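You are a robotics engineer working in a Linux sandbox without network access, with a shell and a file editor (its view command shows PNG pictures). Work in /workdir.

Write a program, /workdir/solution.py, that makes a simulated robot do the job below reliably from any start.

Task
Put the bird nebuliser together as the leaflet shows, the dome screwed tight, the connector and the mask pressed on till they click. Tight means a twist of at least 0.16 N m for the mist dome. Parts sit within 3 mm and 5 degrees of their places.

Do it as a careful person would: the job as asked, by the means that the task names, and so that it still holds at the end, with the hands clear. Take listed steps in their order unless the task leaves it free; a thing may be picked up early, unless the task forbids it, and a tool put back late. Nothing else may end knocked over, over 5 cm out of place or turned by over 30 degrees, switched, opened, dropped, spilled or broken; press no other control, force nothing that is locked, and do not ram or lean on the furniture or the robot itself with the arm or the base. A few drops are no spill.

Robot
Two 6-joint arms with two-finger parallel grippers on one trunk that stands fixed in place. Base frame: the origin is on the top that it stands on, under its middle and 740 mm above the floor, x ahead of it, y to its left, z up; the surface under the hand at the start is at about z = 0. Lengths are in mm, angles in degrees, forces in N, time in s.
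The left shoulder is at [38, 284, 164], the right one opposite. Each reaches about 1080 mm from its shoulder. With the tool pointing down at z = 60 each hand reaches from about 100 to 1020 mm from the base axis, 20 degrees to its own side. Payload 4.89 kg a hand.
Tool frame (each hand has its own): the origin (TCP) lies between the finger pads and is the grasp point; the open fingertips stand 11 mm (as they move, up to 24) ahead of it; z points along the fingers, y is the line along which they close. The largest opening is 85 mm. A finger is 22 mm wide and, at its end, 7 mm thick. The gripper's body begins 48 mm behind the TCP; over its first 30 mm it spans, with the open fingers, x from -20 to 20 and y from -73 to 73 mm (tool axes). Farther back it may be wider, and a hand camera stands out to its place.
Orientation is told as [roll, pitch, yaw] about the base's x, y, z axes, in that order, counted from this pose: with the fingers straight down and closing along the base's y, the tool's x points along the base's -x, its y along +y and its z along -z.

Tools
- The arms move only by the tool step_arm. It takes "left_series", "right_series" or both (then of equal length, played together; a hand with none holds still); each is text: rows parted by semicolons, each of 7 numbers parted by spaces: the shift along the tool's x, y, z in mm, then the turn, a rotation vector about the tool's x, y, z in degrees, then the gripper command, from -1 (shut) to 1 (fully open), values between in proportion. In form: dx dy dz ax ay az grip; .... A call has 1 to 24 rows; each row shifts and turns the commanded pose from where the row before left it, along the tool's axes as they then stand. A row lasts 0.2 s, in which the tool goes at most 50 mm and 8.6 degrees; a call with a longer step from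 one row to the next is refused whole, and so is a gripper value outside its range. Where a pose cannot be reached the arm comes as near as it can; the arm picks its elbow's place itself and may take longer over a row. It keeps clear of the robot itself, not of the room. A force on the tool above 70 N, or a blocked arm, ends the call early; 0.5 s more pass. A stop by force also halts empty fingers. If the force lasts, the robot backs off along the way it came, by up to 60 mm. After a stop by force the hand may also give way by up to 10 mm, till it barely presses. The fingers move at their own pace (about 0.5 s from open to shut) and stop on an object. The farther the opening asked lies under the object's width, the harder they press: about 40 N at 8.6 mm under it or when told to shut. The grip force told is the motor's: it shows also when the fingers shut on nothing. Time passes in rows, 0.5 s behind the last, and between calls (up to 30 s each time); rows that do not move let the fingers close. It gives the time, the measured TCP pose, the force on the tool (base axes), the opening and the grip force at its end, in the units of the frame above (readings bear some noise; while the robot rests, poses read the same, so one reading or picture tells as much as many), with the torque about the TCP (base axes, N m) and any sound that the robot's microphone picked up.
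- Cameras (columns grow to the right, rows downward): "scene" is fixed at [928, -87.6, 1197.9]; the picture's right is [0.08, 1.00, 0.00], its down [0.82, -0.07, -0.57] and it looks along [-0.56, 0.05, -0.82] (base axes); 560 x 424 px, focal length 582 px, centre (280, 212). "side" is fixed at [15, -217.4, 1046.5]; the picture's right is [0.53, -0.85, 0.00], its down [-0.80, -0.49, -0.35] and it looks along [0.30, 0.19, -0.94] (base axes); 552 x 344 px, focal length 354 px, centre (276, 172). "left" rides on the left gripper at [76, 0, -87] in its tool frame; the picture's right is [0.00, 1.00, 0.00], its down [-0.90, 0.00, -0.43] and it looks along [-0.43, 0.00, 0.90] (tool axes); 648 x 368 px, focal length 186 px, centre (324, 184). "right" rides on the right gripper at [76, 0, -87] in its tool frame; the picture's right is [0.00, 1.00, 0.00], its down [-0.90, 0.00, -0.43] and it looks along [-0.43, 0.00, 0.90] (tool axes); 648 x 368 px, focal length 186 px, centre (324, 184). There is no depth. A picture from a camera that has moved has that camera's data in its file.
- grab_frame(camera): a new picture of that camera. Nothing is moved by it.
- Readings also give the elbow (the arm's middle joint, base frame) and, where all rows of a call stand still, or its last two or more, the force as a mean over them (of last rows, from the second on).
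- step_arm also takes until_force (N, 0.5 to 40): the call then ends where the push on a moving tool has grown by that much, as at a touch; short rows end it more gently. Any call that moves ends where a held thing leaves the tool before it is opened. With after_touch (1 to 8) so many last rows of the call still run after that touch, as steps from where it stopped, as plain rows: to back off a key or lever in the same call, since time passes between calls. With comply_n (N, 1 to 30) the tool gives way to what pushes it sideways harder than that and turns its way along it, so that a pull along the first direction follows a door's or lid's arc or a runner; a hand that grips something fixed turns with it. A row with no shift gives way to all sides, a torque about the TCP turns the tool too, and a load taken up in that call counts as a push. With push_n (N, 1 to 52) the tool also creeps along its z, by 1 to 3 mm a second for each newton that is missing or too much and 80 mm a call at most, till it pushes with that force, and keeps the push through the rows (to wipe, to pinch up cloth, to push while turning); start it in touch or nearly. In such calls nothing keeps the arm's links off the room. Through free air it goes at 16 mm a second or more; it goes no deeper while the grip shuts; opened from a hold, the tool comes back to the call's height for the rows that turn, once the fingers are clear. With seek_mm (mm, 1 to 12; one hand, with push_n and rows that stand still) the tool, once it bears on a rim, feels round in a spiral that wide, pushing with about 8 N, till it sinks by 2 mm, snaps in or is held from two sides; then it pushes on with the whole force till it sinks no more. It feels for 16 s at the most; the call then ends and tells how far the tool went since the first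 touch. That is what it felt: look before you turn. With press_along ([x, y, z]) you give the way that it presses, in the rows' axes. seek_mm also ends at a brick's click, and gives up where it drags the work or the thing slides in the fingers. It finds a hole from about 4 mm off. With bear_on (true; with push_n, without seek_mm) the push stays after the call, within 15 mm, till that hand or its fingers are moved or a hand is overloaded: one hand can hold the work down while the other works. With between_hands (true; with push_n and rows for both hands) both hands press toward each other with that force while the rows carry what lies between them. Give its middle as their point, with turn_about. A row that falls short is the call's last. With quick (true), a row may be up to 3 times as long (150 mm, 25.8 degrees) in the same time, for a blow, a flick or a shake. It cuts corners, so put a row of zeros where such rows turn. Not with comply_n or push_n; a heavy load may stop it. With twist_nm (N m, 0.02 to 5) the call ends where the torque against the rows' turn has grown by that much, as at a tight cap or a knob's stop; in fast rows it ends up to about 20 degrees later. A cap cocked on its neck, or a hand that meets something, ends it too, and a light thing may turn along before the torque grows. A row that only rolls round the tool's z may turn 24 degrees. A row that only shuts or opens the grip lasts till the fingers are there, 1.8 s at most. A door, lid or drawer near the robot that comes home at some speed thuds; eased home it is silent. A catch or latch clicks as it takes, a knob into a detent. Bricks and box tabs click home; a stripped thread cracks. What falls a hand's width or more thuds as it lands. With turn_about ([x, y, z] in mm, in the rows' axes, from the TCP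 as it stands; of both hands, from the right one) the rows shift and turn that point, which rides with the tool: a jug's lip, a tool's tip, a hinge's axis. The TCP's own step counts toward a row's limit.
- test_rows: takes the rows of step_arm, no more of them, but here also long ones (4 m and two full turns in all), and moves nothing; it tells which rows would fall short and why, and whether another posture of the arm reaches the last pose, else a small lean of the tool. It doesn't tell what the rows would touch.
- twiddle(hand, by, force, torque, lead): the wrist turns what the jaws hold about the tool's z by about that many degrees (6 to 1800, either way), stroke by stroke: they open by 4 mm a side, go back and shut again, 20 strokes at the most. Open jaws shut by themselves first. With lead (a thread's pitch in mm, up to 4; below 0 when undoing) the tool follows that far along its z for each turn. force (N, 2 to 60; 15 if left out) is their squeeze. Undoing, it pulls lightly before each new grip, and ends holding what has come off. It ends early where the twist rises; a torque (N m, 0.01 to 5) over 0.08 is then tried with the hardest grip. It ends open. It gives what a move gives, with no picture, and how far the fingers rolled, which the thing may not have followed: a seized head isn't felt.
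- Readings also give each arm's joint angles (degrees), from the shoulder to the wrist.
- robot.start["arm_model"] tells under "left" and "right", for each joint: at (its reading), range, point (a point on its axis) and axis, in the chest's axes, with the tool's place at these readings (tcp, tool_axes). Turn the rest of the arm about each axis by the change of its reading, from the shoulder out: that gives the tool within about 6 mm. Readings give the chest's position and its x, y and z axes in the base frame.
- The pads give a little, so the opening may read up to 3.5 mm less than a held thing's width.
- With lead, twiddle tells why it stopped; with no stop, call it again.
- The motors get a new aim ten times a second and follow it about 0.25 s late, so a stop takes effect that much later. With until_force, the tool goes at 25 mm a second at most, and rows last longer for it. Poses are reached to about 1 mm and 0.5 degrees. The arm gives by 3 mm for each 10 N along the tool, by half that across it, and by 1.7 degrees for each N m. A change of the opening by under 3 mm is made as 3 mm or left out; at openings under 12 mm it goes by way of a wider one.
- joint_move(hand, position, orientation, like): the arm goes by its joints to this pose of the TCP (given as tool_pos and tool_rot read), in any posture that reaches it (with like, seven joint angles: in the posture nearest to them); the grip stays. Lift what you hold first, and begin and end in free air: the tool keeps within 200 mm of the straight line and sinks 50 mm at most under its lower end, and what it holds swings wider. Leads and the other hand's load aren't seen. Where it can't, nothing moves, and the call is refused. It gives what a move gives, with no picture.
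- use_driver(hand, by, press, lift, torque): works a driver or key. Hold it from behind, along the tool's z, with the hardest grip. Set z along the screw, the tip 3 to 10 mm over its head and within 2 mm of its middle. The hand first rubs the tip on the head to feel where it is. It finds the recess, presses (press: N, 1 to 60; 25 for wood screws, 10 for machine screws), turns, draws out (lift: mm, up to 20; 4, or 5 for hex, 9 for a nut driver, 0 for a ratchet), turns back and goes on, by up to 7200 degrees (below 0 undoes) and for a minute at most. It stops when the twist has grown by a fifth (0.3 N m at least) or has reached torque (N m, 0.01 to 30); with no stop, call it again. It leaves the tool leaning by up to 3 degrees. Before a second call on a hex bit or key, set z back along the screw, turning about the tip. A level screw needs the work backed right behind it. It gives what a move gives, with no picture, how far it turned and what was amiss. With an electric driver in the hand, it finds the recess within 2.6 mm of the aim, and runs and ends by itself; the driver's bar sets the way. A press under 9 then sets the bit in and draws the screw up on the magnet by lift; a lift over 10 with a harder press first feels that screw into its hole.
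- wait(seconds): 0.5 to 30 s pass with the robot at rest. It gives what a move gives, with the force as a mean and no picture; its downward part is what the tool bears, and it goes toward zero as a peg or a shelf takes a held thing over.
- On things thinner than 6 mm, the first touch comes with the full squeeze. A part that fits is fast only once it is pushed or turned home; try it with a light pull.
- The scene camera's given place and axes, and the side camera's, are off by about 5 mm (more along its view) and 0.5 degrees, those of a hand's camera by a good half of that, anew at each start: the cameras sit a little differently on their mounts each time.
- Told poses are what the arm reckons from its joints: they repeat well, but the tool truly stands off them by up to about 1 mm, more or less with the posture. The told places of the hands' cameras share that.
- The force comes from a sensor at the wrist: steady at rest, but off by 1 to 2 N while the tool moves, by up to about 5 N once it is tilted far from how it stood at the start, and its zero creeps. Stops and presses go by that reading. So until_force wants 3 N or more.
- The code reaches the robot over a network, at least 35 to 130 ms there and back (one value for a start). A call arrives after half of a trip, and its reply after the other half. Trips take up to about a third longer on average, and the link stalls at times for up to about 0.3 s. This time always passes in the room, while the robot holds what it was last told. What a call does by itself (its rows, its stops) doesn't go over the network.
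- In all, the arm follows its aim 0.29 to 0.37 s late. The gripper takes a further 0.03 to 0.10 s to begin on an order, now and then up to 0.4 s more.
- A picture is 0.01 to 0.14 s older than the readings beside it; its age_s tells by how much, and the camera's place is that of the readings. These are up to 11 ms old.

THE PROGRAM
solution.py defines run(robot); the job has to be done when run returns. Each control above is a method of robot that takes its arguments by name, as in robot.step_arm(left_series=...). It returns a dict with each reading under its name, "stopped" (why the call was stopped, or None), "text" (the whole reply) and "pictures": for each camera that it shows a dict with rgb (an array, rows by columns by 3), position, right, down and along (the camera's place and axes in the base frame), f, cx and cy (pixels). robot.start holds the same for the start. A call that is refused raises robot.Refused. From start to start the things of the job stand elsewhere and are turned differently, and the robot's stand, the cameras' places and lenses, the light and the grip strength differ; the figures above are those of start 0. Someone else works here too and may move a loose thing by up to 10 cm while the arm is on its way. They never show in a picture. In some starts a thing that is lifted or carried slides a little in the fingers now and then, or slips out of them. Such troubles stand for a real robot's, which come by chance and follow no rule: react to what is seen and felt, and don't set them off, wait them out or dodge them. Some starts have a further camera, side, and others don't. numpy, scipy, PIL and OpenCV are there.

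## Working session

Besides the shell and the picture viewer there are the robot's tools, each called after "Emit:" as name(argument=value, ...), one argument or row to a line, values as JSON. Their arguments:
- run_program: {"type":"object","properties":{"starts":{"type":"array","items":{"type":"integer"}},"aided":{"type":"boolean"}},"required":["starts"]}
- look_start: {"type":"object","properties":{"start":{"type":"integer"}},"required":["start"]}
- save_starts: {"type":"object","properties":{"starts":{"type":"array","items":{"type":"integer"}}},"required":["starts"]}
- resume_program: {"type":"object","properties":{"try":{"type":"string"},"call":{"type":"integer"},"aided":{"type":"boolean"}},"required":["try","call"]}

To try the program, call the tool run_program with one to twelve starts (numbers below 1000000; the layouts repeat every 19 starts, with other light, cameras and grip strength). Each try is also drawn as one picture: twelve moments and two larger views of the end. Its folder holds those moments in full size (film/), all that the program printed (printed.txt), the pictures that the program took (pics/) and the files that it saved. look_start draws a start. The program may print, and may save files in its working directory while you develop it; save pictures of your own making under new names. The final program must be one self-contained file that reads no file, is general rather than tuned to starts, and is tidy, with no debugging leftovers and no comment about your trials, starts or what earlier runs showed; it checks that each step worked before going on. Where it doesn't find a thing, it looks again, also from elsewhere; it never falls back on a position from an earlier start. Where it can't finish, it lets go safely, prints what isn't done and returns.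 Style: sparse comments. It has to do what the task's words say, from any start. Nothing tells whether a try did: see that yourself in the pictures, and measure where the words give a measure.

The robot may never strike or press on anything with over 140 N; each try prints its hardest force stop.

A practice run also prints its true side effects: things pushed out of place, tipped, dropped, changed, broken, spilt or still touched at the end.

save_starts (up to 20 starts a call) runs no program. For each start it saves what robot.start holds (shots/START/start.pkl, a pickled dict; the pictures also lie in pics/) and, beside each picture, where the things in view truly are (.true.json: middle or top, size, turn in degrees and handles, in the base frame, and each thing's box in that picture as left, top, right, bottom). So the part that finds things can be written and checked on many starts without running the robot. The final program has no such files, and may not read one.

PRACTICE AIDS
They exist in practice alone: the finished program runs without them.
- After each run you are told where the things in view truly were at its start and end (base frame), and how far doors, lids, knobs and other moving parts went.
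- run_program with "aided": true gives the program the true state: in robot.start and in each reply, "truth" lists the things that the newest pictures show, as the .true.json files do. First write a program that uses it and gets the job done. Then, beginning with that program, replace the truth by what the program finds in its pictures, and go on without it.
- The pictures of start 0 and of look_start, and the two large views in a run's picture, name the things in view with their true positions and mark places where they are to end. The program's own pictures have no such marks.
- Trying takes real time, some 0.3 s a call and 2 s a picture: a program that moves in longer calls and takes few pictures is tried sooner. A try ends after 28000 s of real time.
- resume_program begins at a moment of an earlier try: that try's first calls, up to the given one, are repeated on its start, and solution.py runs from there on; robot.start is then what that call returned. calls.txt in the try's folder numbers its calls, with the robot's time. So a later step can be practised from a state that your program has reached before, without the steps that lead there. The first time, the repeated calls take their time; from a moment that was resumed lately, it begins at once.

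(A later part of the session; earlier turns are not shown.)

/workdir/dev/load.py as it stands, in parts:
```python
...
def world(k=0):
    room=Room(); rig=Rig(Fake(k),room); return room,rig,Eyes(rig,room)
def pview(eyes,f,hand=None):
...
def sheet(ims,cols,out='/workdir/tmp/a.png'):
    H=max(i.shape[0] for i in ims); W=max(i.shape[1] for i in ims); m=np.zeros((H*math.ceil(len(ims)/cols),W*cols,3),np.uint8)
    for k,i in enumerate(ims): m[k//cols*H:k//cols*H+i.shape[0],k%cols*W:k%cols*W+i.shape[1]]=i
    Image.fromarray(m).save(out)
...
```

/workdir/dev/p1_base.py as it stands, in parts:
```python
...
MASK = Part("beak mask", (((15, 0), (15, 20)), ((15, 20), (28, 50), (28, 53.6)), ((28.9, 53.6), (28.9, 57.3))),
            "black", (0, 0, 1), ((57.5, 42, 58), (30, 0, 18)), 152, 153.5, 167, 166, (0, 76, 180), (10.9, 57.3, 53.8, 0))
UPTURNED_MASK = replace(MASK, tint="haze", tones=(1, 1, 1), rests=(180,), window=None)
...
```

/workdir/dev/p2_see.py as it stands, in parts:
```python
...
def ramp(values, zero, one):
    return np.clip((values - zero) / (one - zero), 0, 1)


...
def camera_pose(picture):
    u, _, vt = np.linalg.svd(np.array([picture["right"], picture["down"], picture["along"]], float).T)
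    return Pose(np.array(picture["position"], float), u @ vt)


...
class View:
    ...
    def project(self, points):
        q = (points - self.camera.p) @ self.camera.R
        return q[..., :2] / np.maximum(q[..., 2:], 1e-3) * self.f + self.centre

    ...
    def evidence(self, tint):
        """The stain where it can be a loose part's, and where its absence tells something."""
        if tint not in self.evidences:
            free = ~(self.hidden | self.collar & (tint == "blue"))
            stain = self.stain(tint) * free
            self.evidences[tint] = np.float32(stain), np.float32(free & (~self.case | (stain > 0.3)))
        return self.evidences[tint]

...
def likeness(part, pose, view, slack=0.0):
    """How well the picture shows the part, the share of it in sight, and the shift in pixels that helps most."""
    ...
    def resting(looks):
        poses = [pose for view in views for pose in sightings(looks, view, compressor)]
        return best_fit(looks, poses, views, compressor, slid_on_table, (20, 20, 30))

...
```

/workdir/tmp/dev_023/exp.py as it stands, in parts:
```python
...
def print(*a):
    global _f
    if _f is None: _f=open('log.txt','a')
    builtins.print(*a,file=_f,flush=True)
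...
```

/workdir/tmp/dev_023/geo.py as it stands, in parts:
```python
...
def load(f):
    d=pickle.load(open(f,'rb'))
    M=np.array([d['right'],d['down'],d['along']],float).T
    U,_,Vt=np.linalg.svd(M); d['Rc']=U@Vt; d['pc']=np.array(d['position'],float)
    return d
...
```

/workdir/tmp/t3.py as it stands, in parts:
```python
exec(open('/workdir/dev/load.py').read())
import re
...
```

View /workdir/tmp/a.png

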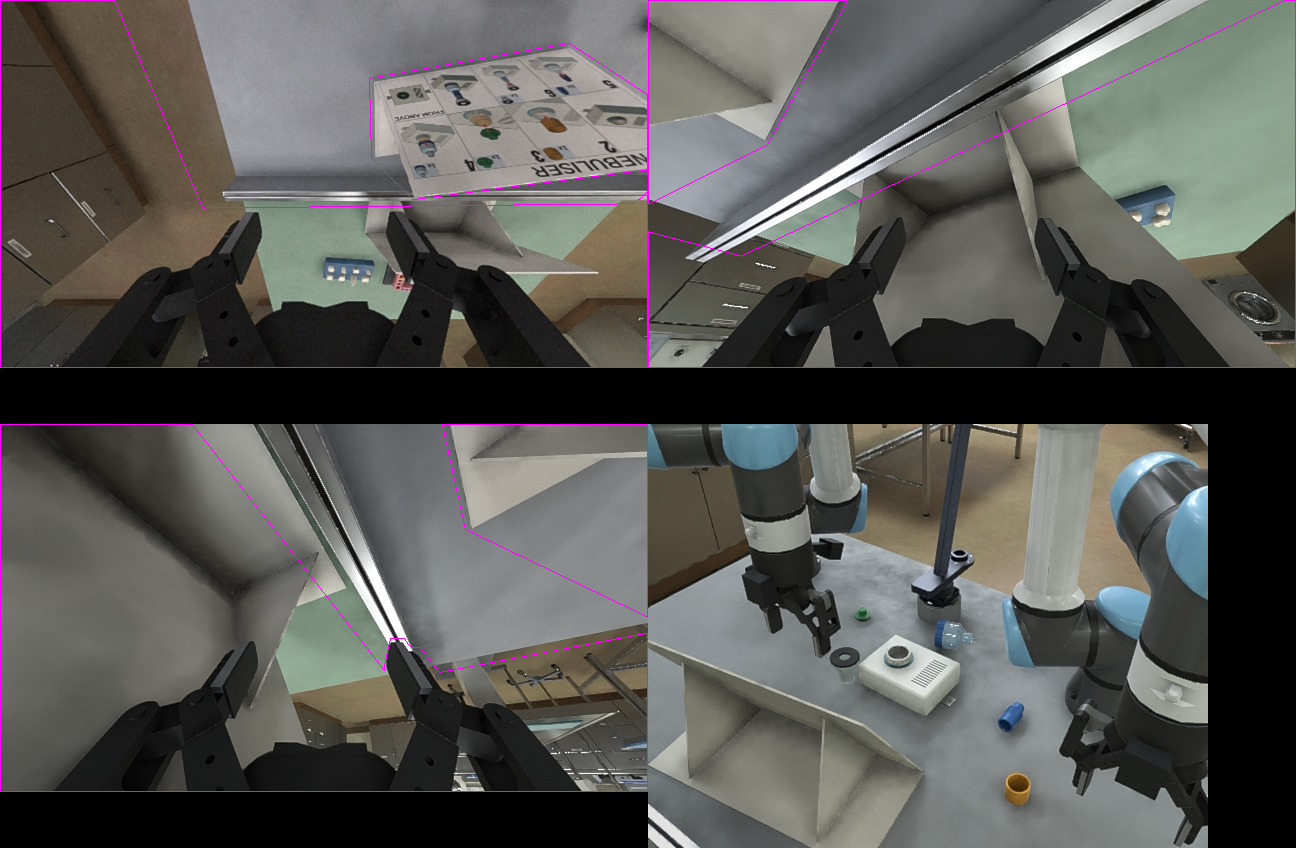

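```bash
cd /workdir; cat > tmp/t.py <<'E'
exec(open('/workdir/dev/load.py').read())
room,rig,eyes=world(0)
rows=[]
for d in ['028_start62','028_start68','028_start71','026_start41','027_start64','027_start66']:
    seen=set()
    for f in sorted(glob.glob('/workdir/runs/%s/v*.pkl'%d))[:230]:
        raw=pickle.load(open(f,'rb')); T={t['name']:t for t in raw.get('truth') or []}; t=T.get('beak mask')
        if not t or t['tilt']<170 or raw['job']['hold']: continue
        c=np.array(t['centre']); eye=np.array(raw['position']); q=(c-eye)@camera_pose(raw).R; uv=q[:2]/q[2]*raw['f']
        key=(raw['hand'],tuple(np.round(eye/15)),tuple(np.round(uv/20)))
        if q[2]>0 and (abs(uv)<[300,165]).all() and key not in seen: seen.add(key); rows.append((f,c,np.linalg.norm(eye-c)))
    print(d,len(seen))
pickle.dump(rows,open('/workdir/tmp/masks.pkl','wb'))
E
python3 tmp/t.py; cat > tmp/t1.py <<'E'
exec(open('/workdir/dev/load.py').read())
room,rig,eyes=world(0); rows=pickle.load(open('/workdir/tmp/masks.pkl','rb')); ims=[]
import itertools as it
for d,g in it.groupby(rows,key=lambda r:r[0][:-9]):
    g=[r for r in sorted(g,key=lambda r:r[2])]; n=0
    for f,c,dist in g[::max(1,len(g)//7)]:
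        v=pview(eyes,f); pose=MASK.resting(c,-Z); uv=v.project(c); sc,sh,_=likeness(UPTURNED_MASK,pose,v,0.08)
        if sh<0.5 or n>=5: continue
        n+=1; s=dist/186*1.2
        M=np.float32([[s,0,75-s*uv[0]],[0,s,75-s*uv[1]]]); im=cv2.warpAffine(v.raw['rgb'],M,(150,150),flags=cv2.INTER_CUBIC); st=cv2.warpAffine(np.uint8(255*v.evidence('haze')[0]),M,(150,150))
        cv2.putText(im,'%s/%s %.0f'%(d[-2:],f[-7:-4],dist),(2,12),0,0.42,(255,0,0),1); st=np.dstack([st]*3); cv2.putText(st,'%.2f'%sc,(2,12),0,0.45,(255,0,0),1); ims.append(np.hstack([im,st]))
    ims+=[np.zeros((150,300,3),np.uint8)]*(-len(ims)%5)
sheet(ims,5)
E
python3 tmp/t1.py
```

```text
028_start62 34
028_start68 13
028_start71 34
026_start41 11
027_start64 5
027_start66 10
```

View /workdir/tmp/a.png

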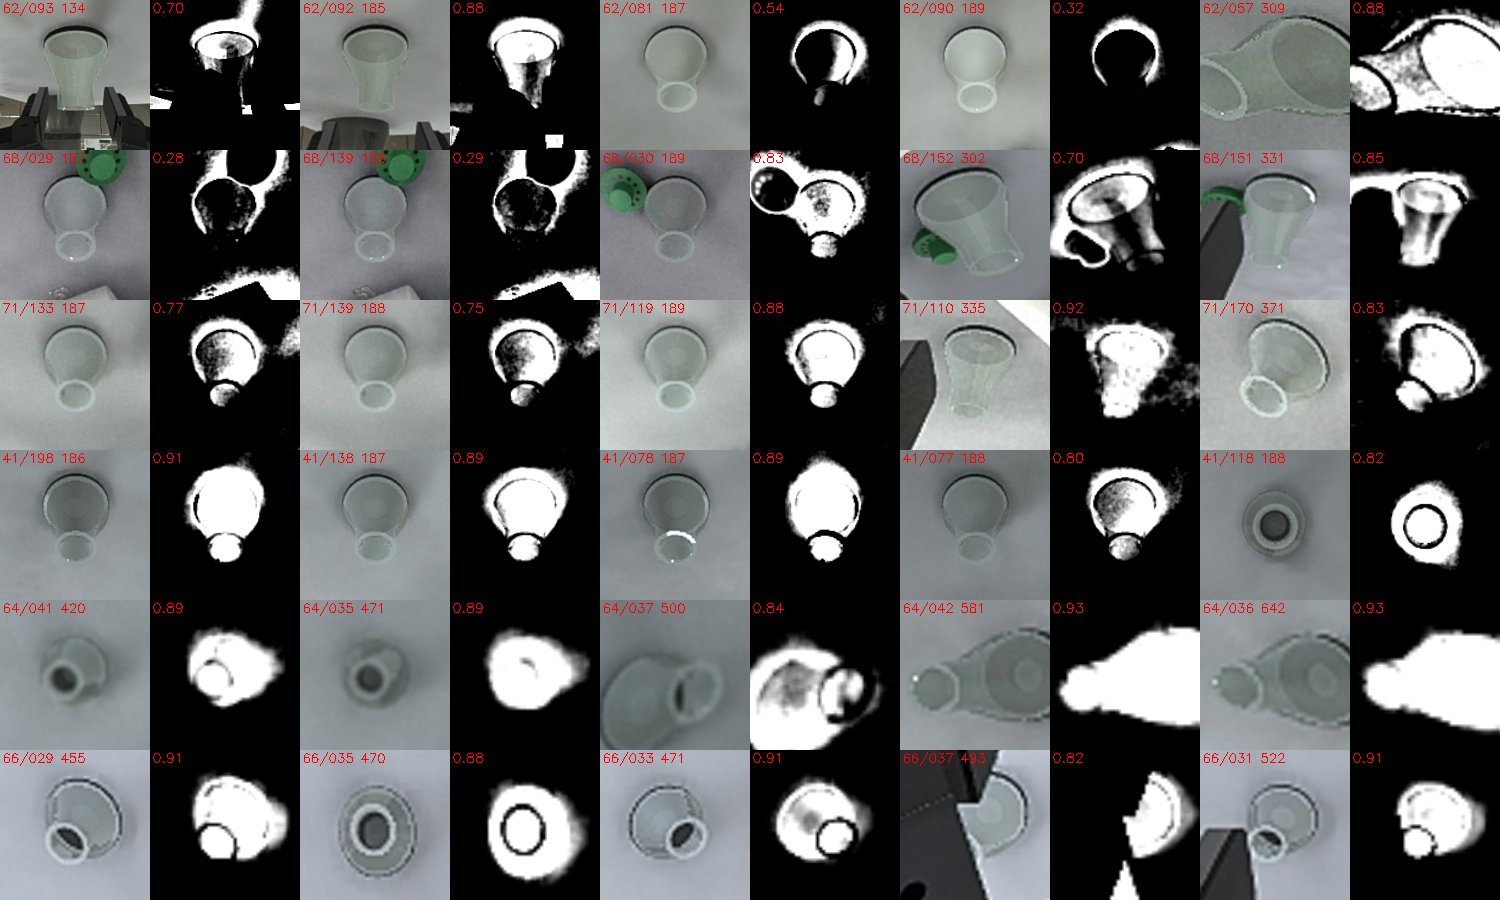

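```bash
cd /workdir; cat > tmp/t1.py <<'E'
exec(open('/workdir/dev/load.py').read())
room,rig,eyes=world(0); rows=pickle.load(open('/workdir/tmp/masks.pkl','rb')); ims=[]
import itertools as it
for d,g in it.groupby(rows,key=lambda r:r[0][:-9]):
    g=[r for r in sorted(g,key=lambda r:r[2])]; n=0
    for f,c,dist in g[::max(1,len(g)//7)]:
        v=pview(eyes,f); pose=MASK.resting(c,-Z); uv=v.project(c); sc,sh,_=likeness(UPTURNED_MASK,pose,v,0.08)
        if sh<0.5 or n>=5: continue
        n+=1; s=(c-v.camera.p)@v.camera.axis/186*1.1
        r,gg,b=np.moveaxis(np.log(cv2.GaussianBlur(v.rgb,(0,0),1.0)),-1,0); val=gg-(r+b)/2; bare=~v.hidden&~v.case&(np.ptp([r,gg,b],axis=0)<0.2)
        for _ in range(3):
            around=cv2.blur(np.float32(val*bare),(91,91))/(cv2.blur(np.float32(bare),(91,91))+1e-3); bare&=val-around<0.02
        M=np.float32([[s,0,75-s*uv[0]],[0,s,75-s*uv[1]]]); im=cv2.warpAffine(v.raw['rgb'],M,(150,150),flags=cv2.INTER_CUBIC); st=cv2.warpAffine(np.uint8(255*ramp(val-around,-0.01,0.05)),M,(150,150))
        cv2.putText(im,'%s/%s %.0f'%(d[-2:],f[-7:-4],dist),(2,12),0,0.42,(255,0,0),1); st=np.dstack([st]*3); ims.append(np.hstack([im,st]))
    ims+=[np.zeros((150,300,3),np.uint8)]*(-len(ims)%5)
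sheet(ims,5)
E
python3 tmp/t1.py
```

```text
(no output)
```

View /workdir/tmp/a.png

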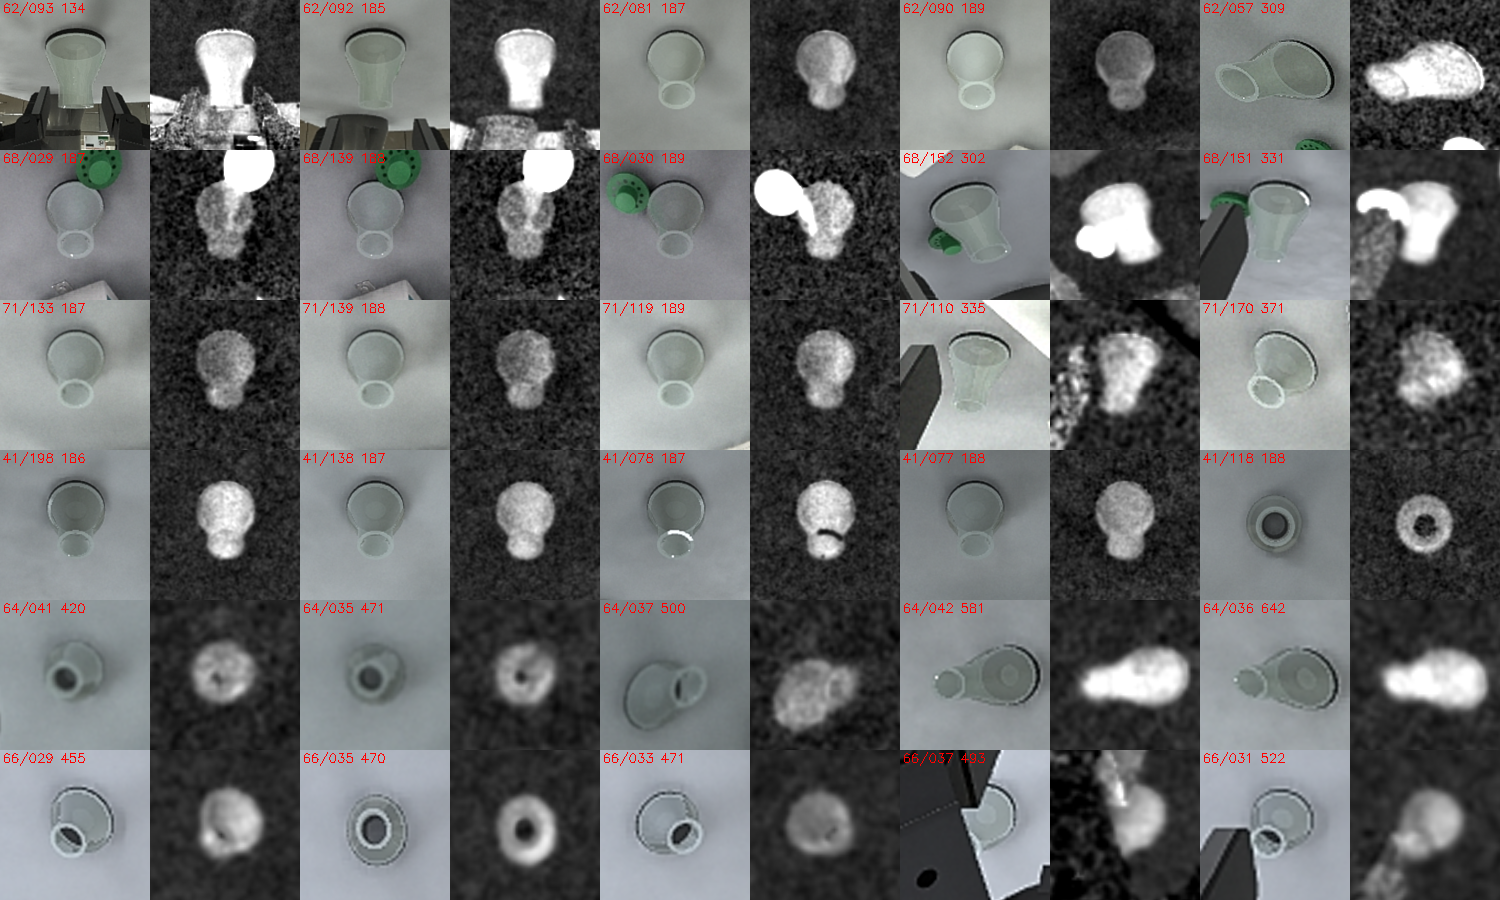

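```bash
cd /workdir && ls dev tmp | head -100 && wc -l dev/p*.py && cat dev/build.py dev/brief.sh
```

```text
dev:
__pycache__
ba0.py
basic.py
brief.sh
build.py
cal0_left.npy
cal0_right.npy
ed.py
exp.py
geo.py
geo2.py
last.sh
layouts.pkl
load.py
mc.py
mont.py
p1_base.py
p2_see.py
p3_arm.py
p4_rig.py
p5_plan.py
p6_eyes.py
p7_job.py
side_ortho.py
spy.py

tmp:
T.pkl
a.png
b.png
c.png
col.py
cups.pkl
dev_023
dev_026
drop.py
final_024.py
masks.pkl
mc_base.txt
mc_drop.txt
mc_move.txt
mischief.py
o1
o2
pole.py
probe.py
probe_all.pkl
scenes0.png
scenes1.png
sheet.py
sides.png
t.py
t1.py
t2.py
t3.py
t4.py
t5.py
tab.py
  171 dev/p1_base.py
  439 dev/p2_see.py
  156 dev/p3_arm.py
  165 dev/p4_rig.py
  215 dev/p5_plan.py
  145 dev/p6_eyes.py
  354 dev/p7_job.py
 1645 total
import sys
src=''.join(open('/workdir/dev/%s.py'%f).read().rstrip('\n')+'\n\n' for f in ('p1_base','p3_arm','p2_see','p4_rig','p5_plan','p6_eyes','p7_job')).rstrip('\n')+'\n'
if 'final' not in sys.argv:
    src+='''

import sys; sys.path.insert(0,'/workdir/dev')
import spy as _spy
_run = run
def run(robot):
    robot = _spy.instrument(globals(), robot)
'''+(open(sys.argv[1]).read() if len(sys.argv)>1 else '    _run(robot)\n')
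open('/workdir/solution.py','w').write(src)
compile(src,'solution.py','exec'); print(len(src.splitlines()),'lines')
#!/bin/bash
# brief.sh RUNPREFIX [pattern]
for d in $(ls -d /workdir/runs/$1* | sort -V); do echo "== $d"; grep -E "${2:->>>|sits|in_hand|reach_for|NO WAY|test_rows|heard|REFUSED|twid}" $d/log.txt | cut -c1-${3:-200}; done
```

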